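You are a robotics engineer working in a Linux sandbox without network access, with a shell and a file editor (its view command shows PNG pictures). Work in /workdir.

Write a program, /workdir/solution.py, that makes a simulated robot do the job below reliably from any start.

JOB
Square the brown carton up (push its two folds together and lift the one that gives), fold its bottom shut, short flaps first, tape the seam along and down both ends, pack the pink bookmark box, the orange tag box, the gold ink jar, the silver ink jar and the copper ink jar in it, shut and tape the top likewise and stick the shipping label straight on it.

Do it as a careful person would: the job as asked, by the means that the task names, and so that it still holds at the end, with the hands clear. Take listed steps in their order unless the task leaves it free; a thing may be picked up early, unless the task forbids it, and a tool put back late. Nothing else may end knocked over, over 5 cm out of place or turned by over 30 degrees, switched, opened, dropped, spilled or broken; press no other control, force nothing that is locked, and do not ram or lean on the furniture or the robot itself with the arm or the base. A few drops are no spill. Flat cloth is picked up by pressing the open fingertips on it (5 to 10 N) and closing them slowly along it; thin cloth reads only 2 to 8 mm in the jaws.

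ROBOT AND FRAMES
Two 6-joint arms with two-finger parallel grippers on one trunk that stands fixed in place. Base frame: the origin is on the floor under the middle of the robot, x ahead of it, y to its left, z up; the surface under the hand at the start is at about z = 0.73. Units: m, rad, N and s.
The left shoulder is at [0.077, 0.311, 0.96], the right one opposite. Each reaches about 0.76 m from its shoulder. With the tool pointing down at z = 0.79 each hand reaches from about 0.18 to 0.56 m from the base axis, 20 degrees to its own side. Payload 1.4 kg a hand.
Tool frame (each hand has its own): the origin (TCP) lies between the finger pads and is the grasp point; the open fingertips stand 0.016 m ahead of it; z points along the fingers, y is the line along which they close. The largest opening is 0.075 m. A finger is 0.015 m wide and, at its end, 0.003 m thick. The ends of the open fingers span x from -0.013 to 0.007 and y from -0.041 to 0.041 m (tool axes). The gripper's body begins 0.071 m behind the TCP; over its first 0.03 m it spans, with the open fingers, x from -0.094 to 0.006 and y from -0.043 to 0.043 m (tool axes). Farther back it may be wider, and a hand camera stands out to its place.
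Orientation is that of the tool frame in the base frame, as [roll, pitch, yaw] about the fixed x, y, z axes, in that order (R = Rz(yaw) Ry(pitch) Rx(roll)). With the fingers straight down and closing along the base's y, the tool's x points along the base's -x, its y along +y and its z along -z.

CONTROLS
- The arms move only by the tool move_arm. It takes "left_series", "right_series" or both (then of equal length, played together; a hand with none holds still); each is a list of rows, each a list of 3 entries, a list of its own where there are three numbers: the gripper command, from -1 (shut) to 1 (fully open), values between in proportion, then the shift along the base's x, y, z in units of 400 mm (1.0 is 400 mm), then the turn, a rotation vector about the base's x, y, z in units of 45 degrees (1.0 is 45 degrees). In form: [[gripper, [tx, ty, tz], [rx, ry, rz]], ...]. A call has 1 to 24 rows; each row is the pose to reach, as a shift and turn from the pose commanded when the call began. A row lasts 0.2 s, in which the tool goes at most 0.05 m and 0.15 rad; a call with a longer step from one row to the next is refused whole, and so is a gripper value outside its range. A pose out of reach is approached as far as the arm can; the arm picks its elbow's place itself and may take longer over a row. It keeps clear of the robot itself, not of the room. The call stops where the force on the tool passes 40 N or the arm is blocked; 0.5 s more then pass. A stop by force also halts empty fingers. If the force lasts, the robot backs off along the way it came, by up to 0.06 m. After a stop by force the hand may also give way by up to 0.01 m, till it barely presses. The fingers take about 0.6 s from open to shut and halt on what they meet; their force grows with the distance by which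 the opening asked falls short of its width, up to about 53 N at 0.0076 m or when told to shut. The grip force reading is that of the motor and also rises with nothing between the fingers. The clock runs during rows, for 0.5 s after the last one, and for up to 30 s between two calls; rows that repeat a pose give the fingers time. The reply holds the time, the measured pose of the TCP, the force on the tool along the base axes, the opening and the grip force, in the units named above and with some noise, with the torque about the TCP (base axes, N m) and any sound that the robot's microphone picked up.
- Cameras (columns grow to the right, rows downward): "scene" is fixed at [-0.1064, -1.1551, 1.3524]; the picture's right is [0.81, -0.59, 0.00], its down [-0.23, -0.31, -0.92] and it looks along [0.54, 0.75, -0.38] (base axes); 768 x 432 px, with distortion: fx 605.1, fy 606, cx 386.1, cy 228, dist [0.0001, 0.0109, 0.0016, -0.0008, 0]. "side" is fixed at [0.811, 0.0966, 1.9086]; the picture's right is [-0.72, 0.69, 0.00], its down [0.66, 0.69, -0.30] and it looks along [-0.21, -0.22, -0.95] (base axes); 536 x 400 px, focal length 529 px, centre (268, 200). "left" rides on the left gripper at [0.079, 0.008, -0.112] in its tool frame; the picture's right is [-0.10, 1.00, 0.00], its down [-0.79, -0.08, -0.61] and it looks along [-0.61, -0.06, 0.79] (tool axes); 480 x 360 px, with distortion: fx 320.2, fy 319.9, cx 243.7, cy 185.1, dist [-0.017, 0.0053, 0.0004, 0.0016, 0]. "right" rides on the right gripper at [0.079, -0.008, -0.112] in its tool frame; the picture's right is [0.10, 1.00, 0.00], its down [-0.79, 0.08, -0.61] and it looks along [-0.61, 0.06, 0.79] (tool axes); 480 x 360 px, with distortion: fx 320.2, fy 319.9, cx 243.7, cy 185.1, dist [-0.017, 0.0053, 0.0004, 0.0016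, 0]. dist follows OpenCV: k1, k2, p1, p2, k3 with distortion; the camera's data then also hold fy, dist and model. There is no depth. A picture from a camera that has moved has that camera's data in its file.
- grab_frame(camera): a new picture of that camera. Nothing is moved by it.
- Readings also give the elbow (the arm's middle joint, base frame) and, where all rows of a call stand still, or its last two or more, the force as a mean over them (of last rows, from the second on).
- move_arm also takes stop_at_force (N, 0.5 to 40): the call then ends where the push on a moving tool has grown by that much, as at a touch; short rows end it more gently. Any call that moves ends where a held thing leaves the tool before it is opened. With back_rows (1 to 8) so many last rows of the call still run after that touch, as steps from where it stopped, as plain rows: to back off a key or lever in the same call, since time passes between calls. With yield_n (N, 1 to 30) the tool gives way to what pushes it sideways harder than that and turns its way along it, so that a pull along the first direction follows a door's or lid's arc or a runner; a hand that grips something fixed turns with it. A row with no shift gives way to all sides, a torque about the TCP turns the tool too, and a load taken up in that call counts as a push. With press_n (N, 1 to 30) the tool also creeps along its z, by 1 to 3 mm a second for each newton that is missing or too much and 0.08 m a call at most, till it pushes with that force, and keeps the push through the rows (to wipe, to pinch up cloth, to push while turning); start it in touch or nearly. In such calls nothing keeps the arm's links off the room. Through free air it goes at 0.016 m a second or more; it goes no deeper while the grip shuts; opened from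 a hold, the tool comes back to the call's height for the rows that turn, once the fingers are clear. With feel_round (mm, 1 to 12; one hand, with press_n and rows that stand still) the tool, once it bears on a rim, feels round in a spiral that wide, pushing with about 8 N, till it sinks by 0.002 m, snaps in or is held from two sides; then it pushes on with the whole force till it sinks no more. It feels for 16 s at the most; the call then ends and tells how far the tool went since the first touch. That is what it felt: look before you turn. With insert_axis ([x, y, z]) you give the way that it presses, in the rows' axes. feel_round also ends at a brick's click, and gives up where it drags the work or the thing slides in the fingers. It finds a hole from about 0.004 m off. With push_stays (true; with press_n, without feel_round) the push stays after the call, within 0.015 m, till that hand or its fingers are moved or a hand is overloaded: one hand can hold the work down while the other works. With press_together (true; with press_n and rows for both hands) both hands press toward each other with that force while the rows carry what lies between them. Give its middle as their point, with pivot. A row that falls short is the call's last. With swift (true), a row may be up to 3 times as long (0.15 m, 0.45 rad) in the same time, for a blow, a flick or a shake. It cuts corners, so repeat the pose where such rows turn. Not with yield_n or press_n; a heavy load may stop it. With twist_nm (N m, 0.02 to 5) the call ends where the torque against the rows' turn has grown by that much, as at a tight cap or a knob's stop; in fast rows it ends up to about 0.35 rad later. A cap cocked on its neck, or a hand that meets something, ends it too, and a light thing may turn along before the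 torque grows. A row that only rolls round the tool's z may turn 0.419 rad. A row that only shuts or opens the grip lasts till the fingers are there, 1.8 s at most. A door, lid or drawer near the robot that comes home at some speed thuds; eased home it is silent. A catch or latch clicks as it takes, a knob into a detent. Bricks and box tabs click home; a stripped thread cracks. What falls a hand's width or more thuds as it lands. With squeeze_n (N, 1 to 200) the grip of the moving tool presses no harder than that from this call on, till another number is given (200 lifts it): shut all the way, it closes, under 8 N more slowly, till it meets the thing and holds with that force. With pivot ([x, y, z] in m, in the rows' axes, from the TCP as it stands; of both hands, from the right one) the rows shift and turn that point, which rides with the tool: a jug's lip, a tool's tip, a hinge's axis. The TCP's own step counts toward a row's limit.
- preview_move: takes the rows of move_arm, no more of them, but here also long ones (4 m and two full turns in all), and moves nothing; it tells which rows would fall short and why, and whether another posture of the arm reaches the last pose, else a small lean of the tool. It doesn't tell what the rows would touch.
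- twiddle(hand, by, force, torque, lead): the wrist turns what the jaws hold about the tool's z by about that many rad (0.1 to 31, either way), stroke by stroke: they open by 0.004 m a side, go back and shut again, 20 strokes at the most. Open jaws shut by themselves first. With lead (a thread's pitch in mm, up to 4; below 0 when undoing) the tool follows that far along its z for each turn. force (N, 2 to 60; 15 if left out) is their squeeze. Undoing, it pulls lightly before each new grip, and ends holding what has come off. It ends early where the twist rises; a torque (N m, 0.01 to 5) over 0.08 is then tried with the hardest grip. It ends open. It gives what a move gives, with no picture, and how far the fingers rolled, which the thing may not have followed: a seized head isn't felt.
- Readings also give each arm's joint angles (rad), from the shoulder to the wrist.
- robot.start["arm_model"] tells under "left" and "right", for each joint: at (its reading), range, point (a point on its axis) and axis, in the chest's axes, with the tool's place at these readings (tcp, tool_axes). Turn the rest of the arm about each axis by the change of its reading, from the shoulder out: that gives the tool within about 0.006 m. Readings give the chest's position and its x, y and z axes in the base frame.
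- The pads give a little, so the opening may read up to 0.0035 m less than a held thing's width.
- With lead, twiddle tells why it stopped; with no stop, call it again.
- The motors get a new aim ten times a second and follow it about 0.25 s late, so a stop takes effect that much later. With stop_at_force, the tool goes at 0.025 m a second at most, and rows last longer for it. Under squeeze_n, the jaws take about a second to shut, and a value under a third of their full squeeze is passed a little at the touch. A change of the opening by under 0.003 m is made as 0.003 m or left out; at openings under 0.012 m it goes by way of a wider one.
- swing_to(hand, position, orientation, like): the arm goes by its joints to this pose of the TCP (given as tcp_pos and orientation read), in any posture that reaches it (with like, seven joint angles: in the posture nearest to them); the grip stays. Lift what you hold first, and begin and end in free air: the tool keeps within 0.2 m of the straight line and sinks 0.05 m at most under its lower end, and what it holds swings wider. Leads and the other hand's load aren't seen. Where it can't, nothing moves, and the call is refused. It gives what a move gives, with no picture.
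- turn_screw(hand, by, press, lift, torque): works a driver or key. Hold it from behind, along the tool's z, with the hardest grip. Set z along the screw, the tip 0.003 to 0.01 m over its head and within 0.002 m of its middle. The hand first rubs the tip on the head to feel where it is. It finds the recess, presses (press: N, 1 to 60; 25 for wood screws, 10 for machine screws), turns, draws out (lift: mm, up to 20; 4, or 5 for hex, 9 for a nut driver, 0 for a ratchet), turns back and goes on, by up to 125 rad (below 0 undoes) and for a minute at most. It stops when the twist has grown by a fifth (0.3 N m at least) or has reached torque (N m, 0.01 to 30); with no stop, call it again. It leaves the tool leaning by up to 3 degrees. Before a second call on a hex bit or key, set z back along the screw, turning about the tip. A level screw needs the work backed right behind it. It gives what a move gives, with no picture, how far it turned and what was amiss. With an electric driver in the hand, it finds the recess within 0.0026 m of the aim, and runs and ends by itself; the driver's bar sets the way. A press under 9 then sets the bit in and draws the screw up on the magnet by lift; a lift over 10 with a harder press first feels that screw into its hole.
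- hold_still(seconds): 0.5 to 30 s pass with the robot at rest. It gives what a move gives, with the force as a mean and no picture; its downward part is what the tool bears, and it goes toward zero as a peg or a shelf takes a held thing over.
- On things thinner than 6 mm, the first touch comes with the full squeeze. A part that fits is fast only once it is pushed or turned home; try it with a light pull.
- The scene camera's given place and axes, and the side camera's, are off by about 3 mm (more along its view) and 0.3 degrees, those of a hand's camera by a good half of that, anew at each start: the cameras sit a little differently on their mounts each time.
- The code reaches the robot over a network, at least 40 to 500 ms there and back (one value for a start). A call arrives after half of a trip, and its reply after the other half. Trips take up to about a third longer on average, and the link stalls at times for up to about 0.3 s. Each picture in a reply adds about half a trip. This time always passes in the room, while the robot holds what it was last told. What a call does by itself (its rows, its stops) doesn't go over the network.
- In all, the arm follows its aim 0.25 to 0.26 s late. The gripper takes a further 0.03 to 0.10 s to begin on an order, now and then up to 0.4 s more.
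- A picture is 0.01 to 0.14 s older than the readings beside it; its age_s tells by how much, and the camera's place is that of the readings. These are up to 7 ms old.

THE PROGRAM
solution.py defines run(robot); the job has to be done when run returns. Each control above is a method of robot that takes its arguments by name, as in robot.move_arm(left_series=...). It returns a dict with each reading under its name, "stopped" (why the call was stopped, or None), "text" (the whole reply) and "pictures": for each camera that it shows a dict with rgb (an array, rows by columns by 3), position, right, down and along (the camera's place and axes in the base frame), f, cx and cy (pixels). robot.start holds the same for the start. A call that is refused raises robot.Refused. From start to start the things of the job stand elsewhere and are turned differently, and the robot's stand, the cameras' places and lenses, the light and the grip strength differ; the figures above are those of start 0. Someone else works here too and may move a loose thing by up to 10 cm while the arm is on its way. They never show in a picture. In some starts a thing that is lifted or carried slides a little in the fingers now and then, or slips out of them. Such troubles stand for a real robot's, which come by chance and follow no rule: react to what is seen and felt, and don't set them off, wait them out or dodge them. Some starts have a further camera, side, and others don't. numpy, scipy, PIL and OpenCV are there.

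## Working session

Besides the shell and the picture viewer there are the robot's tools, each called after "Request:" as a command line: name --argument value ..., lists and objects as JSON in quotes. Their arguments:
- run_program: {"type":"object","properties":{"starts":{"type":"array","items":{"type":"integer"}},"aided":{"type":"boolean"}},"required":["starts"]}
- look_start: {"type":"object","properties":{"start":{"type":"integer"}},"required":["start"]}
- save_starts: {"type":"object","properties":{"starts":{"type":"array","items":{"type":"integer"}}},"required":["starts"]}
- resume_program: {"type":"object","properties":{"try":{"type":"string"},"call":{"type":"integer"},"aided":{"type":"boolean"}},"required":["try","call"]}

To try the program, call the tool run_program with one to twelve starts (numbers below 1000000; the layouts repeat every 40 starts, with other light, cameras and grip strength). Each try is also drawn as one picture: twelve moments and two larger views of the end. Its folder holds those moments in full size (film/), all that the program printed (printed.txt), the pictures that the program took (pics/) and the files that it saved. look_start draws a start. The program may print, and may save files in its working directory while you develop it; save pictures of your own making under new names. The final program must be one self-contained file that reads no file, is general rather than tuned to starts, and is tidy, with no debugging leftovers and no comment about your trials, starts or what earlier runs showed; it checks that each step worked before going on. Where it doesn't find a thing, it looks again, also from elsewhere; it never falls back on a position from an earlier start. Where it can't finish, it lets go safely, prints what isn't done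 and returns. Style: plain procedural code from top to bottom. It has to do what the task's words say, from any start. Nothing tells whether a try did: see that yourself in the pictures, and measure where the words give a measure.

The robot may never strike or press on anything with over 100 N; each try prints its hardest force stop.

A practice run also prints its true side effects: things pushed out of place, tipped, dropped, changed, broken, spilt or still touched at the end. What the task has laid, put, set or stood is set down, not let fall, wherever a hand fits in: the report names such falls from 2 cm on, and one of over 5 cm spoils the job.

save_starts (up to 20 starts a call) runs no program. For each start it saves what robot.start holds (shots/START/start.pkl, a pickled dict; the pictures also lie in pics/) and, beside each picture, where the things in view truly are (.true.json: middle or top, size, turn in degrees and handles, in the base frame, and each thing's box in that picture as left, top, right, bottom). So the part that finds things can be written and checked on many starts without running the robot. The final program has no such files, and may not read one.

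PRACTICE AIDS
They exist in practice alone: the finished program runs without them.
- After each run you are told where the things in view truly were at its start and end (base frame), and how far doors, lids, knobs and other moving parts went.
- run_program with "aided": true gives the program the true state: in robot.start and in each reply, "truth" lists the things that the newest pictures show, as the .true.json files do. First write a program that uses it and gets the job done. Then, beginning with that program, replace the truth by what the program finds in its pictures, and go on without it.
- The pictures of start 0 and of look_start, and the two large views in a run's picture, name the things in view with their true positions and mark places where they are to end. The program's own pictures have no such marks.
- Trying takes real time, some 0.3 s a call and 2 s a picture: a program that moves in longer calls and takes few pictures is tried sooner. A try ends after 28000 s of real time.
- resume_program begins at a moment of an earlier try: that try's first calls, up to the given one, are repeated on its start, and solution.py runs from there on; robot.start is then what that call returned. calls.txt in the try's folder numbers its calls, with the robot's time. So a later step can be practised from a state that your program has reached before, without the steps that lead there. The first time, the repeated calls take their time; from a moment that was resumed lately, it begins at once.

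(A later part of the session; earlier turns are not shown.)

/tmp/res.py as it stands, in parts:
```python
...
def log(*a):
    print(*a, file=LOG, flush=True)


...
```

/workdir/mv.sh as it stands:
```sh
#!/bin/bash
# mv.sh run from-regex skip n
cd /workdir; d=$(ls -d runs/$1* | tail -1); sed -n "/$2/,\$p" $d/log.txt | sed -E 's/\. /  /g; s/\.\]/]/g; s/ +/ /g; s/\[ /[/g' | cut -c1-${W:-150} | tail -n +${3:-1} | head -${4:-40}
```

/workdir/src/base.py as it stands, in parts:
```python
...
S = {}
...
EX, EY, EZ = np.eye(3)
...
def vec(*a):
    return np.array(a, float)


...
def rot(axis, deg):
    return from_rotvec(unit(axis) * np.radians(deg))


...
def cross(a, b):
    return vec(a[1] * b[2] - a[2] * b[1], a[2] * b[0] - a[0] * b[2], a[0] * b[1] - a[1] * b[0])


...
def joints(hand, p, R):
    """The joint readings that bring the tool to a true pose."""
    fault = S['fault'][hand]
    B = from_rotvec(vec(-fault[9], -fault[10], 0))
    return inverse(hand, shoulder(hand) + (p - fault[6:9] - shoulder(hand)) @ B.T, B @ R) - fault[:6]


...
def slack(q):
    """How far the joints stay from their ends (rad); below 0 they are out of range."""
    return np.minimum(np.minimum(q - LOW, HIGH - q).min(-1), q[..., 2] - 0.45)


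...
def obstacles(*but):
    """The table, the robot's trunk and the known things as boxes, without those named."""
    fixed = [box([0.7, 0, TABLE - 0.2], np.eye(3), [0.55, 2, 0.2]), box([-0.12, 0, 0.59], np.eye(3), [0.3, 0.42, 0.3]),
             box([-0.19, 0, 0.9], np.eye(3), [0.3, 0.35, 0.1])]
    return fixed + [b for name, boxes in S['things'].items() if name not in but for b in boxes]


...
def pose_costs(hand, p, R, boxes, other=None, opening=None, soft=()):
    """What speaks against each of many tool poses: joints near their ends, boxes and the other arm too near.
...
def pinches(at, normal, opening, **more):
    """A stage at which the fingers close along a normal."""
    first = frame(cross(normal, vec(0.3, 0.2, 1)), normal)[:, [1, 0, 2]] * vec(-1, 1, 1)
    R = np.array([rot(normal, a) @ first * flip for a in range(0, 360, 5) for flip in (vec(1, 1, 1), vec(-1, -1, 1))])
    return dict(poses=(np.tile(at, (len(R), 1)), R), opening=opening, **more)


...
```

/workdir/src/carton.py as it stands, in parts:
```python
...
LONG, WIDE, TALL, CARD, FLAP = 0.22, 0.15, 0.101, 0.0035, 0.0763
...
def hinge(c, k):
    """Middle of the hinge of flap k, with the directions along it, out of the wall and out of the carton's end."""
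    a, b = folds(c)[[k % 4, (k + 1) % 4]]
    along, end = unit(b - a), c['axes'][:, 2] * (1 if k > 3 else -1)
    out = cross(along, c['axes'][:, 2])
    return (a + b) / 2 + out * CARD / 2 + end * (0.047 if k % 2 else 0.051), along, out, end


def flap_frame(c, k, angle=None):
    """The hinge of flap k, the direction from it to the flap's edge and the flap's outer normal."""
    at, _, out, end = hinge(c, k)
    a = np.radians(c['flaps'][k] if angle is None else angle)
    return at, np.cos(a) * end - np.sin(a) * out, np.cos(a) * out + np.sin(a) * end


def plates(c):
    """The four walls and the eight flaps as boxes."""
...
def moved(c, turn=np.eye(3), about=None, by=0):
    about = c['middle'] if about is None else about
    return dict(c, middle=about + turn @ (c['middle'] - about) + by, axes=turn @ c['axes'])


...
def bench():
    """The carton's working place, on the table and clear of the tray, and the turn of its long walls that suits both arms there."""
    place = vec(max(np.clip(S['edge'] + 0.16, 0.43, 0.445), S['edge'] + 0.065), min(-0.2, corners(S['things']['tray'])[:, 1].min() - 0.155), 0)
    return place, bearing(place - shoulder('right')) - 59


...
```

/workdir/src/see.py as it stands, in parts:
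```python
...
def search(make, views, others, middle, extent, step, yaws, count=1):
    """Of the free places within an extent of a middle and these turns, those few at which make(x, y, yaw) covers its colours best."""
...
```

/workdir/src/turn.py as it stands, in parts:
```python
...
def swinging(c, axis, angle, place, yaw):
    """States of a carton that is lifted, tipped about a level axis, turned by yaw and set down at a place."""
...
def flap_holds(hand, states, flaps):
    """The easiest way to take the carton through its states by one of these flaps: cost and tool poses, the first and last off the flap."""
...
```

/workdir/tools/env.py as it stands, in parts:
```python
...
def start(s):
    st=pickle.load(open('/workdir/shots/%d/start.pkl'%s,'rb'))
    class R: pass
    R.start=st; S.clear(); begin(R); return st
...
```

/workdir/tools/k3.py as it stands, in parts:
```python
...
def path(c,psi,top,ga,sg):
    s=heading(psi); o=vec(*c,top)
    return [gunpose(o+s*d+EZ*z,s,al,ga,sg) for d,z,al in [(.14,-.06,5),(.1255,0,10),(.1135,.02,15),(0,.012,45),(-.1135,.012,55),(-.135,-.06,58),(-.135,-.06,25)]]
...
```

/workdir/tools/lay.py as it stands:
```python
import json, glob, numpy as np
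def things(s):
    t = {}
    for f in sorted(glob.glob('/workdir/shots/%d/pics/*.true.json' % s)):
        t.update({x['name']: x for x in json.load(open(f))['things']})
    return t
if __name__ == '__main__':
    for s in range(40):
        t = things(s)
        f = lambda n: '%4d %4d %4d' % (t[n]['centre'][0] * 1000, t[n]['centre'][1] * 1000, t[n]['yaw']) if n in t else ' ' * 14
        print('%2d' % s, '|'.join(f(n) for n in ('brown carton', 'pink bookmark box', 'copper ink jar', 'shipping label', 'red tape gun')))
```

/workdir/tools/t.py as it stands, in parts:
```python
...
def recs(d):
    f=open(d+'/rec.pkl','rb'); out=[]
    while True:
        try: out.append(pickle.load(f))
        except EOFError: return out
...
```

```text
truly, parts that move: brown carton left bottom flap turns from 90 (shut) to 0 (open) degrees: 0 at the start, -1.4 to 99.1 on the way, 89.9 at the end; brown carton front bottom flap turns from 90 (shut) to 0 (open) degrees: 0 at the start, -0.7 to 90.3 on the way, 90.1 at the end; brown carton left wall turns from 90 (shut) to 0 (open) degrees: 2 at the start, 2 to 135 on the way, 87.9 at the end; brown carton back bottom flap turns from 90 (shut) to 0 (open) degrees: 0 at the start, -7.8 to 90.3 on the way, 90.2 at the end; brown carton right bottom flap turns from 90 (shut) to 0 (open) degrees: -0 at the start, -5.1 to 172 on the way, 91.3 at the end; brown carton back wall turns from 90 (shut) to 0 (open) degrees: 178 at the start, 45 to 178 on the way, 92.1 at the end; brown carton left top flap turns from 90 (shut) to 0 (open) degrees: 0 at the start, 0 to 0 on the way, 0 at the end; brown carton front top flap turns from 90 (shut) to 0 (open) degrees: 0 at the start, -0.6 to 2.5 on the way, 0.5 at the end
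While shutting and taping the bottom: the tape does not cover the seam.
While shutting and taping the bottom: the tape does not cover the seam.
While shutting and taping the bottom: the tape does not cover the seam.
While shutting and taping the bottom: a pose is out of the right arm's reach.
While shutting and taping the bottom: the tape does not cover the seam.
While shutting and taping the bottom: a pose is out of the right arm's reach.
Not done: shutting and taping the bottom; turning the carton over; packing the pink bookmark box; packing the orange tag box; packing the gold ink jar; packing the silver ink jar; packing the copper ink jar; shutting and taping the top; taking the label; laying the label on; pressing the label on; putting the tape gun back.

start 331: the program ran to its end; ended at 1844 s after 967 calls; force stops 1, the hardest at 40 N; side effects: none; picture: runs/113_start331/film.png
truly, at the start (base frame, m): pink bookmark box middle [0.289, 0.049, 0.746], turned -93.0 degrees; brown carton inside top [0.28, -0.253, 0.808], turned -78.0 degrees; orange tag box middle [0.374, 0.044, 0.75], turned -93.0 degrees; gold ink jar middle [0.455, 0.103, 0.754], turned -93.0 degrees; silver ink jar middle [0.452, 0.039, 0.754], turned -93.0 degrees; copper ink jar middle [0.448, -0.025, 0.754], turned -93.0 degrees; shipping label middle [0.566, -0.001, 0.805], turned -104.0 degrees; brown carton left wall middle [0.317, -0.21, 0.738], turned to 2.0 degrees (shut 90.0, open 0.0); brown carton left bottom flap middle [0.234, -0.227, 0.738], turned to 0.0 degrees (shut 90.0, open 0.0); brown carton left top flap middle [0.4, -0.192, 0.738], turned to 0.0 degrees (shut 90.0, open 0.0); brown carton front bottom flap middle [0.237, -0.263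, 0.732], turned to 0.0 degrees (shut 90.0, open 0.0); brown carton front top flap middle [0.411, -0.226, 0.732], turned to 0.0 degrees (shut 90.0, open 0.0); brown carton back wall middle [0.355, -0.391, 0.741], turned to 178.0 degrees (shut 90.0, open 0.0); brown carton back bottom flap middle [0.268, -0.409, 0.741], turned to 0.0 degrees (shut 90.0, open 0.0); brown carton back top flap middle [0.442, -0.373, 0.741], turned to 0.0 degrees (shut 90.0, open 0.0); brown carton right wall middle [0.362, -0.425, 0.734], turned to 2.0 degrees (shut 90.0, open 0.0)
truly, at the end (base frame, m): brown carton middle [0.506, -0.169, 0.782], turned -52.0 degrees; orange tag box middle [0.447, -0.267, 0.753], turned 128.0 degrees; shipping label middle [0.469, -0.207, 0.835], turned -143.0 degrees; brown carton back top flap middle [0.418, -0.244, 0.833], turned to 89.9 degrees (shut 90.0, open 0.0); brown carton right top flap middle [0.491, -0.277, 0.829], turned to 89.9 degrees (shut 90.0, open 0.0); brown carton back wall middle [0.388, -0.268, 0.782], turned to 92.4 degrees (shut 90.0, open 0.0); brown carton right wall middle [0.516, -0.307, 0.782], turned to 87.6 degrees (shut 90.0, open 0.0); brown carton front top flap middle [0.476, -0.192, 0.833], turned to 90.2 degrees (shut 90.0, open 0.0); red tape gun middle [0.422, -0.624, 0.759], turned 9.0 degrees; brown carton left top flap middle [0.403, -0.159, 0.827], turned to 92.7 degrees (shut 90.0, open 0.0); orange t-shirt middle [0.601, 0.303, 0.766], its own corners (two of the hem, then the upper outer ends) [[0.605, 0.224, 0.735], [0.597, 0.296, 0.735], [0.699, 0.352, 0.735], [0.524, 0.248, 0.735]], the middle of its top edge [0.624, 0.387, 0.739], 21% lying open; brown carton back bottom flap middle [0.418, -0.244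, 0.732], turned to 90.0 degrees (shut 90.0, open 0.0); shirt basket middle [0.61, 0.3, 0.772], turned 0.0 degrees; brown carton left wall middle [0.378, -0.13, 0.782], turned to 87.6 degrees (shut 90.0, open 0.0); order tray middle [0.369, 0.044, 0.735], turned -93.0 degrees
truly, parts that move: brown carton left wall turns from 90 (shut) to 0 (open) degrees: 2 at the start, 2 to 135 on the way, 87.6 at the end; brown carton left bottom flap turns from 90 (shut) to 0 (open) degrees: 0 at the start, 0 to 101.3 on the way, 89.8 at the end; brown carton left top flap turns from 90 (shut) to 0 (open) degrees: 0 at the start, -4.7 to 172 on the way, 92.7 at the end; brown carton front bottom flap turns from 90 (shut) to 0 (open) degrees: 0 at the start, -2.2 to 90.3 on the way, 90 at the end; brown carton front top flap turns from 90 (shut) to 0 (open) degrees: 0 at the start, -2.2 to 90.3 on the way, 90.2 at the end; brown carton back wall turns from 90 (shut) to 0 (open) degrees: 178 at the start, 45 to 178 on the way, 92.4 at the end; brown carton back bottom flap turns from 90 (shut) to 0 (open) degrees: 0 at the start, -6.1 to 90.2 on the way, 90 at the end; brown carton back top flap turns from 90 (shut) to 0 (open) degrees: 0 at the start, -8.9 to 90.2 on the way, 89.9 at the end
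While squaring the carton up: the fold does not give.
While squaring the carton up: the fold does not give.
While packing the silver ink jar: the silver ink jar was moved.
The carton is packed, taped and labelled.

start 332: the program ran to its end; ended at 1974 s after 973 calls; force stops 0; side effects: carton back top is still touched; carton front top is still touched; tape gun is still touched; picture: runs/113_start332/film.png
truly, at the start (base frame, m): brown carton middle [0.498, -0.062, 0.732], turned -77.0 degrees; pink bookmark box middle [0.433, 0.177, 0.746], turned -86.0 degrees; brown carton inside top [0.454, -0.072, 0.808], turned -77.0 degrees; orange tag box middle [0.518, 0.182, 0.75], turned -86.0 degrees; gold ink jar middle [0.592, 0.251, 0.754], turned -86.0 degrees; silver ink jar middle [0.596, 0.188, 0.754], turned -86.0 degrees; copper ink jar middle [0.6, 0.124, 0.754], turned -86.0 degrees; shipping label middle [0.707, 0.145, 0.805], turned -105.0 degrees; brown carton left bottom flap middle [0.407, -0.047, 0.738], turned to 0.0 degrees (shut 90.0, open 0.0); brown carton front bottom flap middle [0.411, -0.082, 0.732], turned to 0.0 degrees (shut 90.0, open 0.0); brown carton back bottom flap middle [0.445, -0.228, 0.741], turned to 0.0 degrees (shut 90.0, open 0.0); brown carton left wall middle [0.49, -0.028, 0.738], turned to 2.0 degrees (shut 90.0, open 0.0); brown carton right bottom flap middle [0.457, -0.262, 0.734], turned to -0.0 degrees (shut 90.0, open 0.0); brown carton back wall middle [0.532, -0.208, 0.741], turned to 178.0 degrees (shut 90.0, open 0.0); brown carton right wall middle [0.54, -0.243, 0.734], turned to 2.0 degrees (shut 90.0, open 0.0); brown carton left top flap middle [0.573, -0.009, 0.738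], turned to 0.0 degrees (shut 90.0, open 0.0)
truly, at the end (base frame, m): brown carton middle [0.485, -0.145, 0.782], turned -46.0 degrees; pink bookmark box middle [0.469, -0.185, 0.749], turned -48.0 degrees; brown carton inside top [0.43, -0.198, 0.738], turned -46.0 degrees; orange tag box middle [0.434, -0.241, 0.753], turned -53.0 degrees; gold ink jar middle [0.501, -0.222, 0.781], turned 151.0 degrees; silver ink jar middle [0.465, -0.188, 0.781], turned 125.0 degrees; shipping label middle [0.707, 0.145, 0.805], turned -105.0 degrees; brown carton left top flap middle [0.38, -0.145, 0.828], turned to 92.0 degrees (shut 90.0, open 0.0); brown carton left wall middle [0.353, -0.118, 0.782], turned to 88.8 degrees (shut 90.0, open 0.0); red tape gun middle [0.443, -0.612, 0.836], turned 46.0 degrees; brown carton front top flap middle [0.458, -0.171, 0.834], turned to 88.8 degrees (shut 90.0, open 0.0); brown carton back top flap middle [0.404, -0.226, 0.833], turned to 90.5 degrees (shut 90.0, open 0.0); brown carton back wall middle [0.376, -0.253, 0.782], turned to 91.2 degrees (shut 90.0, open 0.0); brown carton front bottom flap middle [0.458, -0.171, 0.732], turned to 90.0 degrees (shut 90.0, open 0.0); brown carton back bottom flap middle [0.404, -0.226, 0.732], turned to 90.0 degrees (shut 90.0, open 0.0); brown carton right bottom flap middle [0.481, -0.252, 0.735], turned to 89.7 degrees (shut 90.0, open 0.0)
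truly, parts that move: brown carton left bottom flap turns from 90 (shut) to 0 (open) degrees: 0 at the start, -1.3 to 94.1 on the way, 89.7 at the end; brown carton front bottom flap turns from 90 (shut) to 0 (open) degrees: 0 at the start, 0 to 90.3 on the way, 90 at the end; brown carton back bottom flap turns from 90 (shut) to 0 (open) degrees: 0 at the start, -2.5 to 90.2 on the way, 90 at the end; brown carton left wall turns from 90 (shut) to 0 (open) degrees: 2 at the start, 2 to 135 on the way, 88.8 at the end; brown carton right bottom flap turns from 90 (shut) to 0 (open) degrees: -0 at the start, -3.3 to 172 on the way, 89.7 at the end; brown carton back wall turns from 90 (shut) to 0 (open) degrees: 178 at the start, 45 to 178 on the way, 91.2 at the end; brown carton right wall turns from 90 (shut) to 0 (open) degrees: 2 at the start, 2 to 135 on the way, 88.8 at the end; brown carton left top flap turns from 90 (shut) to 0 (open) degrees: 0 at the start, -1.7 to 172 on the way, 92 at the end
While packing the gold ink jar: the gold ink jar slipped from the fingers.
While shutting and taping the top: the carton is not as it should be.
While shutting and taping the top: the fingers missed the tape gun.
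While shutting and taping the top: a pose is out of the right arm's reach.
While shutting and taping the top: the right arm was stopped on its way.
While shutting and taping the top: the tape gun has left the carton.
While shutting and taping the top: a pose is out of the right arm's reach.
While letting go: a pose is out of the right arm's reach.
While letting go: a pose is out of the right arm's reach.
While letting go: a pose is out of the right arm's reach.
Not done: shutting and taping the top; taking the label; laying the label on; pressing the label on; putting the tape gun back.

start 333: the program ran to its end; ended at 1696 s after 725 calls; force stops 0; side effects: none; picture: runs/113_start333/film.png
truly, at the start (base frame, m): brown carton middle [0.386, -0.185, 0.732], turned -96.0 degrees; pink bookmark box middle [0.331, 0.064, 0.746], turned -90.0 degrees; brown carton inside top [0.341, -0.18, 0.808], turned -96.0 degrees; orange tag box middle [0.416, 0.065, 0.75], turned -90.0 degrees; gold ink jar middle [0.494, 0.13, 0.754], turned -90.0 degrees; silver ink jar middle [0.494, 0.066, 0.754], turned -90.0 degrees; copper ink jar middle [0.495, 0.002, 0.754], turned -90.0 degrees; shipping label middle [0.622, -0.008, 0.805], turned -106.0 degrees; brown carton left bottom flap middle [0.305, -0.141, 0.738], turned to 0.0 degrees (shut 90.0, open 0.0); brown carton front bottom flap middle [0.297, -0.176, 0.732], turned to 0.0 degrees (shut 90.0, open 0.0); brown carton left wall middle [0.389, -0.15, 0.738], turned to 2.0 degrees (shut 90.0, open 0.0); brown carton back bottom flap middle [0.282, -0.325, 0.741], turned to 0.0 degrees (shut 90.0, open 0.0); brown carton back wall middle [0.37, -0.334, 0.741], turned to 178.0 degrees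 (shut 90.0, open 0.0); brown carton left top flap middle [0.474, -0.159, 0.738], turned to 0.0 degrees (shut 90.0, open 0.0); brown carton front top flap middle [0.474, -0.194, 0.732], turned to 0.0 degrees (shut 90.0, open 0.0); brown carton right bottom flap middle [0.282, -0.36, 0.734], turned to -0.0 degrees (shut 90.0, open 0.0)
truly, at the end (base frame, m): brown carton middle [0.457, -0.293, 0.732], turned -61.0 degrees; pink bookmark box middle [0.331, 0.064, 0.746], turned -90.0 degrees; brown carton inside top [0.418, -0.315, 0.808], turned -61.0 degrees; orange tag box middle [0.416, 0.065, 0.75], turned -90.0 degrees; gold ink jar middle [0.494, 0.13, 0.754], turned -90.0 degrees; shipping label middle [0.622, -0.008, 0.805], turned -106.0 degrees; brown carton back bottom flap middle [0.376, -0.331, 0.884], turned to 1.2 degrees (shut 90.0, open 0.0); brown carton right bottom flap middle [0.436, -0.43, 0.809], turned to -1.0 degrees (shut 90.0, open 0.0); brown carton back wall middle [0.453, -0.287, 0.885], turned to 87.3 degrees (shut 90.0, open 0.0); brown carton right wall middle [0.51, -0.388, 0.809], turned to 92.7 degrees (shut 90.0, open 0.0); brown carton left bottom flap middle [0.326, -0.234, 0.809], turned to 0.0 degrees (shut 90.0, open 0.0); brown carton back top flap middle [0.531, -0.243, 0.885], turned to 0.1 degrees (shut 90.0, open 0.0); brown carton front bottom flap middle [0.379, -0.337, 0.732], turned to 1.0 degrees (shut 90.0, open 0.0); brown carton left wall middle [0.4, -0.193, 0.809], turned to 92.7 degrees (shut 90.0, open 0.0); brown carton right top flap middle [0.584, -0.346, 0.808], turned to -0.0 degrees (shut 90.0, open 0.0); red tape gun middle [0.489, -0.627, 0.759], turned 23.0 degrees
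truly, parts that move: brown carton left bottom flap turns from 90 (shut) to 0 (open) degrees: 0 at the start, 0 to 0 on the way, 0 at the end; brown carton front bottom flap turns from 90 (shut) to 0 (open) degrees: 0 at the start, 0 to 1.3 on the way, 1 at the end; brown carton left wall turns from 90 (shut) to 0 (open) degrees: 2 at the start, 2 to 135 on the way, 92.7 at the end; brown carton back bottom flap turns from 90 (shut) to 0 (open) degrees: 0 at the start, 0 to 1.3 on the way, 1.2 at the end; brown carton back wall turns from 90 (shut) to 0 (open) degrees: 178 at the start, 45 to 178 on the way, 87.3 at the end; brown carton left top flap turns from 90 (shut) to 0 (open) degrees: 0 at the start, 0 to 1.4 on the way, 1.3 at the end; brown carton front top flap turns from 90 (shut) to 0 (open) degrees: 0 at the start, 0 to 1.1 on the way, 0.9 at the end; brown carton right bottom flap turns from 90 (shut) to 0 (open) degrees: -0 at the start, -1.8 to 2.2 on the way, -1 at the end
While standing it on its top: the carton does not come to stand where it should.
While standing it on its top: the carton does not come to stand where it should.
While standing it on its top: the carton does not come to stand where it should.
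While standing it on its top: the carton does not come to stand where it should.
While standing it on its top: the carton does not come to stand where it should.
While standing it on its top: the carton does not come to stand where it should.
Not done: standing it on its top; shutting and taping the bottom; turning the carton over; packing the pink bookmark box; packing the orange tag box; packing the gold ink jar; packing the silver ink jar; packing the copper ink jar; shutting and taping the top; taking the label; laying the label on; pressing the label on; putting the tape gun back.

start 334: the program ran to its end; ended at 1778 s after 918 calls; force stops 0; side effects: none; picture: runs/113_start334/film.png
truly, at the start (base frame, m): brown carton middle [0.469, -0.074, 0.732], turned -90.0 degrees; pink bookmark box middle [0.387, 0.193, 0.746], turned -88.0 degrees; brown carton inside top [0.424, -0.074, 0.808], turned -90.0 degrees; orange tag box middle [0.471, 0.197, 0.75], turned -88.0 degrees; gold ink jar middle [0.547, 0.264, 0.754], turned -88.0 degrees; silver ink jar middle [0.549, 0.2, 0.754], turned -88.0 degrees; copper ink jar middle [0.552, 0.136, 0.754], turned -88.0 degrees; shipping label middle [0.665, 0.121, 0.805], turned -66.0 degrees; brown carton front bottom flap middle [0.38, -0.075, 0.732], turned to 0.0 degrees (shut 90.0, open 0.0); brown carton left bottom flap middle [0.384, -0.039, 0.738], turned to 0.0 degrees (shut 90.0, open 0.0); brown carton back bottom flap middle [0.381, -0.225, 0.741], turned to 0.0 degrees (shut 90.0, open 0.0); brown carton left wall middle [0.469, -0.039, 0.738], turned to 2.0 degrees (shut 90.0, open 0.0); order tray middle [0.466, 0.197, 0.735], turned -88.0 degrees; brown carton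 back wall middle [0.47, -0.224, 0.741], turned to 178.0 degrees (shut 90.0, open 0.0); brown carton left top flap middle [0.554, -0.038, 0.738], turned to 0.0 degrees (shut 90.0, open 0.0); brown carton front top flap middle [0.558, -0.074, 0.732], turned to 0.0 degrees (shut 90.0, open 0.0)
truly, at the end (base frame, m): brown carton middle [0.498, -0.155, 0.782], turned -45.0 degrees; pink bookmark box middle [0.488, -0.193, 0.749], turned -43.0 degrees; brown carton inside top [0.444, -0.21, 0.738], turned -45.0 degrees; orange tag box middle [0.456, -0.26, 0.753], turned -46.0 degrees; silver ink jar middle [0.479, -0.206, 0.781], turned 125.0 degrees; copper ink jar middle [0.471, -0.278, 0.789], turned 85.0 degrees; shipping label middle [0.468, -0.192, 0.835], turned -135.0 degrees; brown carton back top flap middle [0.417, -0.237, 0.833], turned to 90.0 degrees (shut 90.0, open 0.0); brown carton back wall middle [0.39, -0.264, 0.782], turned to 90.1 degrees (shut 90.0, open 0.0); brown carton right top flap middle [0.496, -0.262, 0.829], turned to 89.9 degrees (shut 90.0, open 0.0); red tape gun middle [0.518, -0.432, 0.759], turned 9.0 degrees; brown carton right wall middle [0.523, -0.289, 0.782], turned to 89.9 degrees (shut 90.0, open 0.0); order tray middle [0.466, 0.197, 0.735], turned -88.0 degrees; brown carton front top flap middle [0.471, -0.182, 0.833], turned to 90.2 degrees (shut 90.0, open 0.0); brown carton left top flap middle [0.392, -0.158, 0.828], turned to 91.8 degrees (shut 90.0, open 0.0); brown carton back bottom flap middle [0.417, -0.237, 0.732], turned to 90.0 degrees (shut 90.0, open 0.0)
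truly, parts that move: brown carton front bottom flap turns from 90 (shut) to 0 (open) degrees: 0 at the start, 0 to 90.3 on the way, 90 at the end; brown carton left bottom flap turns from 90 (shut) to 0 (open) degrees: 0 at the start, 0 to 96.3 on the way, 89.7 at the end; brown carton back bottom flap turns from 90 (shut) to 0 (open) degrees: 0 at the start, -0.8 to 90.3 on the way, 90 at the end; brown carton left wall turns from 90 (shut) to 0 (open) degrees: 2 at the start, 2 to 135 on the way, 89.9 at the end; brown carton back wall turns from 90 (shut) to 0 (open) degrees: 178 at the start, 45 to 178 on the way, 90.1 at the end; brown carton left top flap turns from 90 (shut) to 0 (open) degrees: 0 at the start, -4.7 to 172 on the way, 91.8 at the end; brown carton front top flap turns from 90 (shut) to 0 (open) degrees: 0 at the start, -2.1 to 90.3 on the way, 90.2 at the end; brown carton back top flap turns from 90 (shut) to 0 (open) degrees: 0 at the start, -1.5 to 90.3 on the way, 90 at the end
While squaring the carton up: the fold does not give.
While packing the gold ink jar: the gold ink jar was moved.
The carton is packed, taped and labelled.
```

```bash
cd /workdir; W=190 ./mv.sh 113_start333 'STEP standing' 1 60 | grep -v "travel\|aim" | cut -c1-180; grep -n "tape top\|tape wall\|^heard" runs/113_start329/log.txt runs/113_start324/log.txt | sed 's/True/T/g; s/False/F/g; s/None/-/g; s/runs.113_start//' | cut -c1-160
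```

```text
STEP standing it on its top 103 258.4
 #104 l [351 -56 998] e [-4 -2 5] F [-3 3 -2] w0.0/42 
 see #106 0 ['sc', 'le'] found 0.87 [425 -269 809] yaw 116 open 84 [0 1 0 0 -1 -2 -1 3] ERR [4 -3 1] rot [0 0 -0] open -0 flaps [0 0 0 -0 0 0 0 -0]
 #107 l [381 358 989] e [-4 1 -1] F [1 0 0] w0.0/42 
round cost 2.3 [7]
 #108 r [330 -439 806] e [-2 1 -3] F [1 0 1] w35.0/0 
 #109 r [332 -441 811] e [-0 -1 2] F [0 3 0] w35.0/0 
 #110 r [391 -407 800] e [-3 2 -4] F [-2 0 2] w35.0/0 
 #111 r [393 -408 801] e [-1 0 -3] F [-1 -0 1] w3.1/18 
 #112 r [424 -376 822] e [2 -3 0] F [-1 2 2] w3.1/18 
 #113 r [425 -374 801] e [2 -1 0] F [-2 0 0] w3.1/18 
 #114 r [427 -375 803] e [4 -2 2] F [-2 -0 2] w35.0/0 
 #115 r [371 -419 811] e [4 -5 2] F [0 0 -1] w35.0/0 
 #116 l [355 -18 991] e [-6 -3 -2] F [-3 4 -2] w0.0/42 
 see #118 0 ['sc', 'le'] found 0.91 [436 -237 810] yaw 126 open 84 [-1 1 -0 -1 -1 -4 1 1] ERR [3 -4 2] rot [0 0 -0] open 0 flaps [0 0 0 0 0 0 0 -0]
 #119 l [383 360 993] e [-2 3 3] F [3 0 2] w0.0/42 
round cost 2.5 [7]
 #120 r [374 -425 809] e [2 -3 -0] F [0 2 2] w35.0/0 
 #121 r [369 -418 807] e [-3 4 -3] F [1 -2 -1] w35.0/0 
 #122 r [426 -380 804] e [-2 0 -0] F [-1 -1 1] w35.0/0 
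 #123 r [425 -379 804] e [-3 1 -0] F [-1 -2 3] w3.1/18 
 #124 r [422 -375 818] e [-1 -1 -5] F [2 -2 -2] w3.1/18 
 #125 r [421 -372 804] e [-2 2 2] F [-2 -1 5] w3.1/18 
 #126 r [420 -371 800] e [-3 2 -1] F [-1 1 1] w35.0/0 
 #127 r [371 -423 815] e [3 -8 6] F [-1 2 1] w35.0/0 
 #128 l [356 -20 992] e [-5 -5 -1] F [-2 3 -2] w0.0/42 
 see #130 0 ['sc', 'le'] found 0.89 [434 -233 810] yaw 126 open 82 [-2 1 -0 -1 -1 -4 1 0] ERR [3 -4 2] rot [0 0 -0] open 0 flaps [0 0 0 -0 0 0 0 -0]
 #131 l [384 358 993] e [-1 1 3] F [4 0 1] w0.0/42 
round cost 2.6 [7]
 #132 r [369 -421 809] e [-2 -2 -1] F [-0 3 2] w35.0/0 
 #133 r [371 -419 809] e [-1 -0 -0] F [-1 2 2] w35.0/0 
 #134 r [425 -375 802] e [-2 2 -2] F [0 0 1] w35.0/0 
 #135 r [425 -375 802] e [-2 2 -2] F [-2 -0 3] w3.1/18 
 #136 r [420 -372 817] e [-3 2 -5] F [1 -3 -3] w3.1/18 
 #137 r [420 -370 802] e [-4 3 0] F [-3 -0 4] w3.1/18 
 #138 r [420 -370 799] e [-3 3 -2] F [-1 -0 2] w35.0/0 
 #139 r [369 -422 814] e [1 -6 5] F [-0 2 2] w35.0/0 
 #140 l [355 -20 992] e [-6 -6 -1] F [-3 3 -1] w0.0/42 
 see #142 0 ['sc', 'le'] found 0.89 [431 -233 810] yaw 126 open 80 [-2 1 0 -1 -2 -4 1 0] ERR [3 -4 2] rot [-0 0 -0] open 0 flaps [0 0 0 -0 0 0 0 -0]
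 #143 l [384 359 988] e [-1 2 -2] F [3 0 1] w0.0/42 
round cost 2.9 [7]
 #144 r [371 -420 809] e [-1 0 -0] F [-1 2 2] w35.0/0 
 #145 r [424 -376 804] e [-1 1 -1] F [-0 -2 2] w35.0/0 
 #146 r [424 -375 803] e [-2 1 -1] F [-1 -2 2] w3.1/18 
329/log.txt:543:heard ripripripripripripripripripripripsnap
329/log.txt:564:  tape wall right [T, T]
329/log.txt:570:  tape wall left [T, T]
329/log.txt:571:  tape top [T, -, -, -, -, -, -, T, T, T, -, -, T, T, F, F, F, F, F, F, F]
329/log.txt:748:heard ripripripripripripripripripripripripsnap
329/log.txt:769:  tape wall right [T, T]
329/log.txt:775:  tape wall left [T, T]
329/log.txt:776:  tape top [-, -, -, -, -, -, -, T, T, T, T, -, -, T, F, F, F, F, F, F, F]
329/log.txt:953:heard ripripripripripripripripripripripripsnap
329/log.txt:974:  tape wall right [T, T]
329/log.txt:980:  tape wall left [T, T]
329/log.txt:981:  tape top [-, -, -, -, -, -, -, T, T, T, T, -, -, T, F, F, F, F, F, F, F]
329/log.txt:1214:heard ripripripripripripripripripripripripsnap
329/log.txt:1235:  tape wall right [T, T]
329/log.txt:1241:  tape wall left [T, T]
329/log.txt:1242:  tape top [-, -, -, -, -, -, -, T, T, T, T, -, -, T, F, F, F, F, F, F, F]
324/log.txt:518:heard ripripripripripripripripripripripripripsnap
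324/log.txt:539:  tape wall right [T, T]
324/log.txt:545:  tape wall left [T, T]
324/log.txt:546:  tape top [-, -, -, -, -, -, T, T, T, T, T, -, -, T, F, F, F, F, F, F, F]
324/log.txt:685:heard ripripripripripripripripripripripripripsnap
324/log.txt:706:  tape wall right [T, T]
324/log.txt:712:  tape wall left [T, T]
324/log.txt:713:  tape top [-, -, -, -, -, -, T, T, T, T, T, -, -, T, F, F, F, F, F, F, F]
324/log.txt:846:heard ripripripripripripripripripripripsnap
324/log.txt:867:  tape wall right [T, T]
324/log.txt:873:  tape wall left [T, T]
324/log.txt:874:  tape top [-, -, -, -, T, T, T, T, T, T, T, -, -, T, F, F, F, F, F, F, F]
```

```bash
cd /workdir && grep -h "tape top" runs/1{09,10,13}_start*/log.txt | sed 's/True/T/g; s/False/F/g; s/None/-/g; s/[][, ]//g; s/tapetop//' | sed -E 's/(.{7})(.{7})(.{7})/\1 \2 \3/' | grep F | sort | uniq -c; cat > tools/rr.py <<'E'
import sys
sys.path.insert(0,'tools')
from env import *
def state(run,n):
    for r in recs('/workdir/runs/'+run):
        if r[0]=='move' and r[1]<=n: S.update(r[3]); S['last']=r[2]
        if r[0]=='snap' and r[1]<=n: S.update(r[7]); S['last']=r[4]
E
cat > /tmp/a.py <<'E'
exec(open('tools/rr.py').read())
state('113_start333',131)
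c=S['carton']; place,yaw=bench(); print(S['edge'],place,yaw,S['at']['gun'],S['at']['label'],S['fault']['right'])
out=hinge(c,0)[3]; print(out)
for spin in range(-150,-80,10):
    st=swinging(c,cross(out,EZ),90,place,spin)
    print(spin,flap_holds('right',st,range(4))[0])
    
E
python3 /tmp/a.py
```

```text
      3 ------- TTTT--T FFFFFFF
      1 ------F TTTT-TT TTTTTTT
      2 ------T TTTT--T FFFFFFF
      1 ----TTT TTTT--T FFFFFFF
      1 T------ TTT--TT FFFFFFF
      1 TTTTFTT TTTTTTT -------
      1 TTTTTTT ------T FFFFFTT
      1 TTTTTTT TTT--TT FFFTFFT
0.24675811530936284 [ 0.43 -0.2   0.  ] -43.87599269168943 [ 0.528 -0.612 23.071] [  0.628  -0.011 -16.103] [ 0.009 -0.007  0.045 -0.149 -0.03  -0.048 -0.021  0.003  0.002 -0.001 -0.016]
[-0.809 -0.588 -0.   ]
-150 inf
-140 inf
-130 inf
-120 inf
-110 inf
-100 inf
-90 inf
```

```bash
cd /workdir && cat > /tmp/a.py <<'E'
exec(open('tools/rr.py').read())
state('113_start333',131)
c=S['carton']; place,yaw=bench()
out=hinge(c,0)[3]
for dp in ([0,0,0],[-.04,0,0],[0.04,0,0],[0,-.04,0],[0,.04,0],[-.04,-.04,0]):
  print(dp,[(spin,round(float(flap_holds('right',swinging(c,cross(out,EZ),90,place+dp,spin),range(4))[0]),0)) for spin in range(-180,1,15)])
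state('113_start333',107)
c=S['carton']
out=hinge(c,0)[3]
print([(spin,round(float(flap_holds('right',swinging(c,cross(out,EZ),90,place,spin),range(4))[0]),0)) for spin in range(-180,1,15)])
E
python3 /tmp/a.py; grep -h "^round" runs/1{09,10,13}_start*/log.txt | grep -v "\[0\]" | awk '{print $4}' | sort | uniq -c;  grep -h "^round" runs/1{09,10,13}_start*/log.txt | grep -v "\[[07]\]" | awk '{print int($3/2)*2}' | sort -n | uniq -c
```

```text
[0, 0, 0] [(-180, inf), (-165, inf), (-150, inf), (-135, inf), (-120, inf), (-105, inf), (-90, inf), (-75, inf), (-60, inf), (-45, inf), (-30, inf), (-15, inf), (0, inf)]
[-0.04, 0, 0] [(-180, inf), (-165, inf), (-150, inf), (-135, inf), (-120, inf), (-105, inf), (-90, inf), (-75, inf), (-60, inf), (-45, inf), (-30, inf), (-15, inf), (0, inf)]
[0.04, 0, 0] [(-180, inf), (-165, inf), (-150, inf), (-135, inf), (-120, inf), (-105, inf), (-90, inf), (-75, inf), (-60, inf), (-45, inf), (-30, inf), (-15, inf), (0, inf)]
[0, -0.04, 0] [(-180, inf), (-165, inf), (-150, inf), (-135, inf), (-120, inf), (-105, inf), (-90, inf), (-75, inf), (-60, inf), (-45, inf), (-30, inf), (-15, inf), (0, inf)]
[0, 0.04, 0] [(-180, inf), (-165, inf), (-150, inf), (-135, inf), (-120, inf), (-105, inf), (-90, inf), (-75, inf), (-60, inf), (-45, inf), (-30, inf), (-15, inf), (0, inf)]
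[-0.04, -0.04, 0] [(-180, inf), (-165, inf), (-150, inf), (-135, inf), (-120, inf), (-105, inf), (-90, inf), (-75, inf), (-60, inf), (-45, inf), (-30, inf), (-15, inf), (0, inf)]
[(-180, inf), (-165, inf), (-150, inf), (-135, inf), (-120, inf), (-105, inf), (-90, inf), (-75, inf), (-60, inf), (-45, inf), (-30, inf), (-15, inf), (0, inf)]
      1 [1]
     31 [2]
     23 [3]
      7 [4]
      1 [5]
     50 [7]
     21 0
     38 2
      3 4
      1 6
```

```bash
cd /workdir && cat > /tmp/a.py <<'E'
exec(open('tools/rr.py').read())
state('113_start333',131)
c=S['carton']; place,yaw=bench()
out=hinge(c,0)[3]
states=swinging(c,cross(out,EZ),90,place,-120)
boxes=obstacles('carton'); hand='right'
for k in range(4):
        at, reach, normal = flap_frame(c, k)
        spots = [at + reach * (FLAP - 0.018) + hinge(c, k)[1] * side for side in (-0.025, 0, 0.025)]
        p, R = [np.concatenate(part) for part in zip(*[pinches(spot, normal, 0)['poses'] for spot in spots])]
        off = p + 0.05 * reach - 0.02 * R[..., 2]
        cost = sum(pose_costs(hand, at, R, boxes + plates(c), None, 0.035) for at in (p, off)) + 100 * (R[..., 2] @ reach > -0.3)
        p, off, R, cost = p[cost < 20], off[cost < 20], R[cost < 20], cost[cost < 20]
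        if not len(cost): print(k,'none'); continue
        way = [(s['middle'] + (at - c['middle']) @ c['axes'] @ s['axes'].T, s['axes'] @ c['axes'].T @ R)
               for s, at in [(c, off)] + [(s, p) for s in states] + [(states[-1], off)]]
        sl=np.array([slack(joints(hand,*w)) for w in way])
        i=sl.min(0).argmax()
        print(k,len(cost),sl[:,i].round(2),cost[i].round(1))
        print(np.array([joints(hand,w[0][i],w[1][i]) for w in way])[[0,1,4,7,-2,-1]].round(2))
E
python3 /tmp/a.py; grep -h "fault" runs/1{09,10,13}_start*/log.txt | awk 'NR%2==1' | sed -E 's/ +/ /g' | sort -k6 -n -t' ' | cut -c1-90 | awk '{print}' | python3 -c "
import sys,re
v=[[float(x) for x in re.findall(r'-?\d+\.?\d*',l)] for l in sys.stdin]
import numpy as np
v=np.array([x for x in v if len(x)==11]); print(np.sort(v[:,3])); print(np.sort(v[:,4])); print(np.sort(v[:,5]))"
```

```text
0 none
1 none
2 none
3 9 [ 0.21  0.31  0.31  0.58  0.82  0.82  0.5   0.2   0.01  0.01  0.17  0.24 -0.04] 1.6
[[-0.85  0.59  2.2   0.3   1.33 -1.2 ]
 [-0.63  0.63  2.31 -0.45  1.23 -0.58]
 [-0.42 -0.02  2.23  0.4   0.63 -0.43]
 [-0.07  0.12  1.62  1.33  0.02  0.51]
 [-0.01  0.03  1.92  1.29  0.29  1.65]
 [-0.03  0.02  1.65  1.57  0.29  1.63]]
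[-8.5 -6.9 -4.6 -4.3 -4.2 -4.  -4.  -4.  -3.8 -3.7 -2.6 -2.5 -2.5 -2.2
 -2.  -2.  -1.1 -0.7  0.   0.1  0.2  0.5  0.6  0.9  0.9  1.   1.2  1.3
  1.7  2.6  2.8  3.   3.1  3.3  3.4  5.7]
[-2.3 -1.7 -1.6 -1.6 -1.4 -1.4 -1.1 -0.9 -0.9 -0.6 -0.4 -0.2 -0.2 -0.1
 -0.1  0.1  0.2  0.2  0.3  0.4  0.5  0.9  0.9  0.9  0.9  1.1  1.2  1.4
  1.5  1.8  1.9  2.   2.   2.5  2.6  2.6]
[-5.9 -5.5 -5.2 -4.  -3.8 -3.3 -3.2 -3.1 -2.8 -2.6 -2.4 -2.2 -2.  -1.7
 -0.7 -0.4 -0.3 -0.1  0.3  0.4  0.5  0.6  0.7  0.8  0.9  1.1  1.5  1.7
  2.   2.1  2.4  2.7  3.7  4.7  6.   6.6]
```

```bash
cd /workdir && cat > /tmp/a.py <<'E'
exec(open('tools/rr.py').read())
state('113_start333',131)
c=S['carton']; place,yaw=bench()
out=hinge(c,0)[3]
import time
for tipang in (90,80):
 for dp in ([0,0,0],[0.04,0,0],[0.08,0,0],[0.08,-0.04,0],[0.04,0.04,0],[0.12,0,0]):
  t=time.time()
  print(tipang,dp,[(spin,round(float(flap_holds('right',swinging(c,cross(out,EZ),tipang,place+dp,spin),range(4))[0]),0)) for spin in range(-165,-60,15)],round(time.time()-t,1))
E
python3 /tmp/a.py
```

```text
90 [0, 0, 0] [(-165, inf), (-150, inf), (-135, inf), (-120, inf), (-105, inf), (-90, inf), (-75, inf)] 0.5
90 [0.04, 0, 0] [(-165, inf), (-150, inf), (-135, inf), (-120, inf), (-105, inf), (-90, inf), (-75, inf)] 0.5
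90 [0.08, 0, 0] [(-165, inf), (-150, inf), (-135, inf), (-120, inf), (-105, inf), (-90, inf), (-75, inf)] 0.5
90 [0.08, -0.04, 0] [(-165, inf), (-150, inf), (-135, inf), (-120, inf), (-105, inf), (-90, inf), (-75, inf)] 0.5
90 [0.04, 0.04, 0] [(-165, inf), (-150, inf), (-135, inf), (-120, inf), (-105, inf), (-90, inf), (-75, inf)] 0.5
90 [0.12, 0, 0] [(-165, inf), (-150, inf), (-135, inf), (-120, inf), (-105, inf), (-90, inf), (-75, inf)] 0.5
80 [0, 0, 0] [(-165, inf), (-150, inf), (-135, inf), (-120, inf), (-105, inf), (-90, inf), (-75, inf)] 0.5
80 [0.04, 0, 0] [(-165, inf), (-150, inf), (-135, inf), (-120, inf), (-105, inf), (-90, inf), (-75, inf)] 0.5
80 [0.08, 0, 0] [(-165, inf), (-150, inf), (-135, inf), (-120, inf), (-105, inf), (-90, inf), (-75, inf)] 0.5
80 [0.08, -0.04, 0] [(-165, inf), (-150, inf), (-135, inf), (-120, inf), (-105, inf), (-90, inf), (-75, inf)] 0.5
80 [0.04, 0.04, 0] [(-165, inf), (-150, inf), (-135, inf), (-120, inf), (-105, inf), (-90, inf), (-75, inf)] 0.5
80 [0.12, 0, 0] [(-165, inf), (-150, inf), (-135, inf), (-120, inf), (-105, inf), (-90, inf), (-75, inf)] 0.5
```

```bash
cd /workdir && cat > /tmp/a.py <<'E'
exec(open('tools/rr.py').read())
state('113_start333',131)
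c0=S['carton']; place,yaw=bench()
for dp in ([0,0,0],[0.04,0,0],[0,-0.05,0],[0,0.04,0]):
 for t in (-45,-30,-15,15,30,45):
  c=moved(c0,rot(EZ,t),by=vec(*dp))
  out=hinge(c,0)[3]
  print(dp,t,[(spin,round(float(flap_holds('right',swinging(c,cross(out,EZ),90,place,spin),range(4))[0]),0)) for spin in range(-165,-40,20)])
E
python3 /tmp/a.py | sed 's/(-[0-9]*, inf)/./g'
```

```text
[0, 0, 0] -45 [., ., ., ., ., ., .]
[0, 0, 0] -30 [., ., ., ., ., ., .]
[0, 0, 0] -15 [., ., ., ., ., ., .]
[0, 0, 0] 15 [., ., ., ., ., ., .]
[0, 0, 0] 30 [., ., ., ., ., ., .]
[0, 0, 0] 45 [., ., ., ., ., ., .]
[0.04, 0, 0] -45 [., ., ., ., ., ., .]
[0.04, 0, 0] -30 [., ., ., ., ., ., .]
[0.04, 0, 0] -15 [., ., ., ., ., ., .]
[0.04, 0, 0] 15 [., ., ., ., ., ., .]
[0.04, 0, 0] 30 [., ., ., ., ., ., .]
[0.04, 0, 0] 45 [., ., ., ., ., ., .]
[0, -0.05, 0] -45 [., ., ., ., ., ., .]
[0, -0.05, 0] -30 [., ., ., ., ., ., .]
[0, -0.05, 0] -15 [., ., ., ., ., ., .]
[0, -0.05, 0] 15 [., ., ., ., ., ., .]
[0, -0.05, 0] 30 [., ., ., ., ., ., .]
[0, -0.05, 0] 45 [., ., ., ., ., ., .]
[0, 0.04, 0] -45 [., ., ., ., ., ., .]
[0, 0.04, 0] -30 [., ., ., ., ., ., .]
[0, 0.04, 0] -15 [., ., ., ., ., ., .]
[0, 0.04, 0] 15 [., ., ., ., ., ., .]
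[0, 0.04, 0] 30 [., ., ., ., ., ., .]
[0, 0.04, 0] 45 [., ., ., ., ., ., .]
```

```bash
cd /workdir && cat tools/dry.py; python3 - <<'E'
import glob,re
d={}
for f in sorted(glob.glob('/workdir/runs/*_start*/log.txt')):
    t=open(f).read(); m=re.findall(r'fault \[(.*?)\]',t)
    n=int(re.search(r'start(\d+)',f).group(1))
    if len(m)>=2 and int(f.split('/')[-2][:3])>=85: d[n%40]=(f.split('/')[-2],m[:2])
print(sorted(d), len(d))
E
```

```text
"""dry.py layouts...: plays solution.py with an ideal arm and ideal eyes to find errors and reach problems"""
import sys, os, pickle, copy, io, re, time, numpy as np, contextlib
from scipy.spatial.transform import Rotation as Ro
sys.path.insert(0, '/workdir/tools')
os.makedirs('/tmp/dry%d'%os.getpid(), exist_ok=True); os.chdir('/tmp/dry%d'%os.getpid())
from lay import things
LAY=pickle.load(open('/workdir/v/layouts.pkl','rb'))
class Robot:
    class Refused(Exception): pass
    def __init__(s, n):
        s.start = pickle.load(open('/workdir/shots/%d/start.pkl' % n, 'rb')); s.n = 0
        s.now = copy.deepcopy({k: v for k, v in s.start.items() if k != 'pictures'})
    def reply(s):
        s.n += 1
        return dict(s.now, stopped=None, text='', pictures={})
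    def move_arm(s, **k):
        s.now=dict(s.now)
        for h in ('left', 'right'):
            rows = k.get(h + '_series')
            if not rows: continue
            assert 1 <= len(rows) <= 24
            p,R=G['forward'](h,G['S']['want'][h]); s.now[h+'_tcp_pos']=list(p); s.now[h+'_orientation']=list(Ro.from_matrix(R).as_euler('xyz'))
            s.now[h + '_gripper_width'] = max(s.w, (rows[-1][0] + 1) * .0375); n = len(rows)
        s.now['t'] += .2 * n + .5
        return s.reply()
    def hold_still(s, seconds): return s.reply()
    def grab_frame(s, camera): return dict(s.reply(), pictures={camera: s.start['pictures']['scene']})
def one(n, show):
    global G
    G={}; exec(compile(open(os.environ.get('SOL','/workdir/solution.py')).read(),'solution.py','exec'),G); S=G['S']; r=Robot(n); r.w=.003; L=LAY[n]; lines=[]
    G['log']=lambda *a: lines.append(' '.join(map(str,a))); G['trace']=G['mark']=G['dump']=lambda *a: None
    def survey():
        for h in G['HANDS']: G['park'](h)
        G['note_carton'](G['flat_carton'](L['flat']))
        for k in ('tray','gun','label','pink','orange','gold','silver','copper'): G['note'](k,L[k])
        S['edge'],S['home']=L['edge'],L['gun']; S['own']=S['carton']
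        G['fence']()
    G['STEPS'][0]=('survey',survey,())
    G['picture']=lambda name: None
    G['fit_flat']=lambda views: (S['carton'], 0.9)
    def see(loose=(),free=None):
        if not S['taken']: r.w=.003
        G['note_carton'](G['level'](S['carton'])); return 0
    G['flap_angle']=lambda c,k,v: c['flaps'][k]
    G['see_carton']=see; G['tape_shows']=lambda *a: True; G['label_in']=lambda v,p,a:(1,(p,a))
    def recheck(name,hand): r.w=.0218 if name=='gun' else G['SIZES'][name][1]-.001; return np.zeros(3),np.eye(3)
    G['recheck']=recheck; G['seek']=lambda name,views: G['note'](name,S['at'][name]); G['fit_thing']=lambda name,x,views,rise=0:(x,2)
    lo=G['let_off']
    def let_off(h): lo(h); r.w=.003
    G['let_off']=let_off
    rt=G['roller_to']
    def roller_to(place,lean,force,**kw):
        d=rt(place,lean,force,**kw); f=np.linalg.norm(force)
        if min(abs(f-2.5),abs(f-4))<.01:
            S['creep']=S.get('creep',0)+1
            if S['creep']%6==0: return d+.016*force/f
        return d
    G['roller_to']=roller_to; G['TRIES']=1
    for k,v in PATCH.items(): exec(v,G)
    out=io.StringIO(); t0=time.time()
    with contextlib.redirect_stdout(out): G['run'](r)
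    costs=[]
    for l in lines:
        m=re.match(r'(.*?) ?cost ([-0-9. inf]*[0-9f])',l)
        if m: costs.append((m.group(1).split(' ')[0][:2]+''.join(m.group(1).split(' ')[1:2])[:2],max(float(x) for x in m.group(2).split())))
        m=re.match(r'travel (.)\w+ (-[0-9.]+)',l)
        if m and float(m.group(2))<-.004: costs.append(('TR'+m.group(1),-1000*float(m.group(2))))
    print('%2d'%n,'%dc %ds %.0fs'%(r.n,r.now['t'],time.time()-t0),' '.join('%s:%.0f'%c for c in costs if c[1]>LIM),out.getvalue().split('Not done')[0].replace('The carton is packed, taped and labelled.','').replace('\n',' '),flush=True)
    if show: open('/tmp/drylog.txt','w').write('\n'.join(lines))
LIM=float(os.environ.get('LIM',4)); PATCH={'a':os.environ['PATCH']} if 'PATCH' in os.environ else {}
if __name__=='__main__':
    ns=[int(a) for a in sys.argv[1:]]
    for n in ns: one(n,len(ns)==1)
[0, 1, 2, 3, 4, 5, 6, 7, 8, 9, 10, 11, 12, 13, 14, 15, 16, 17, 18, 19, 20, 21, 22, 23, 24, 25, 26, 27, 28, 29, 30, 31, 32, 33, 34, 35, 36, 37, 38, 39] 40
```

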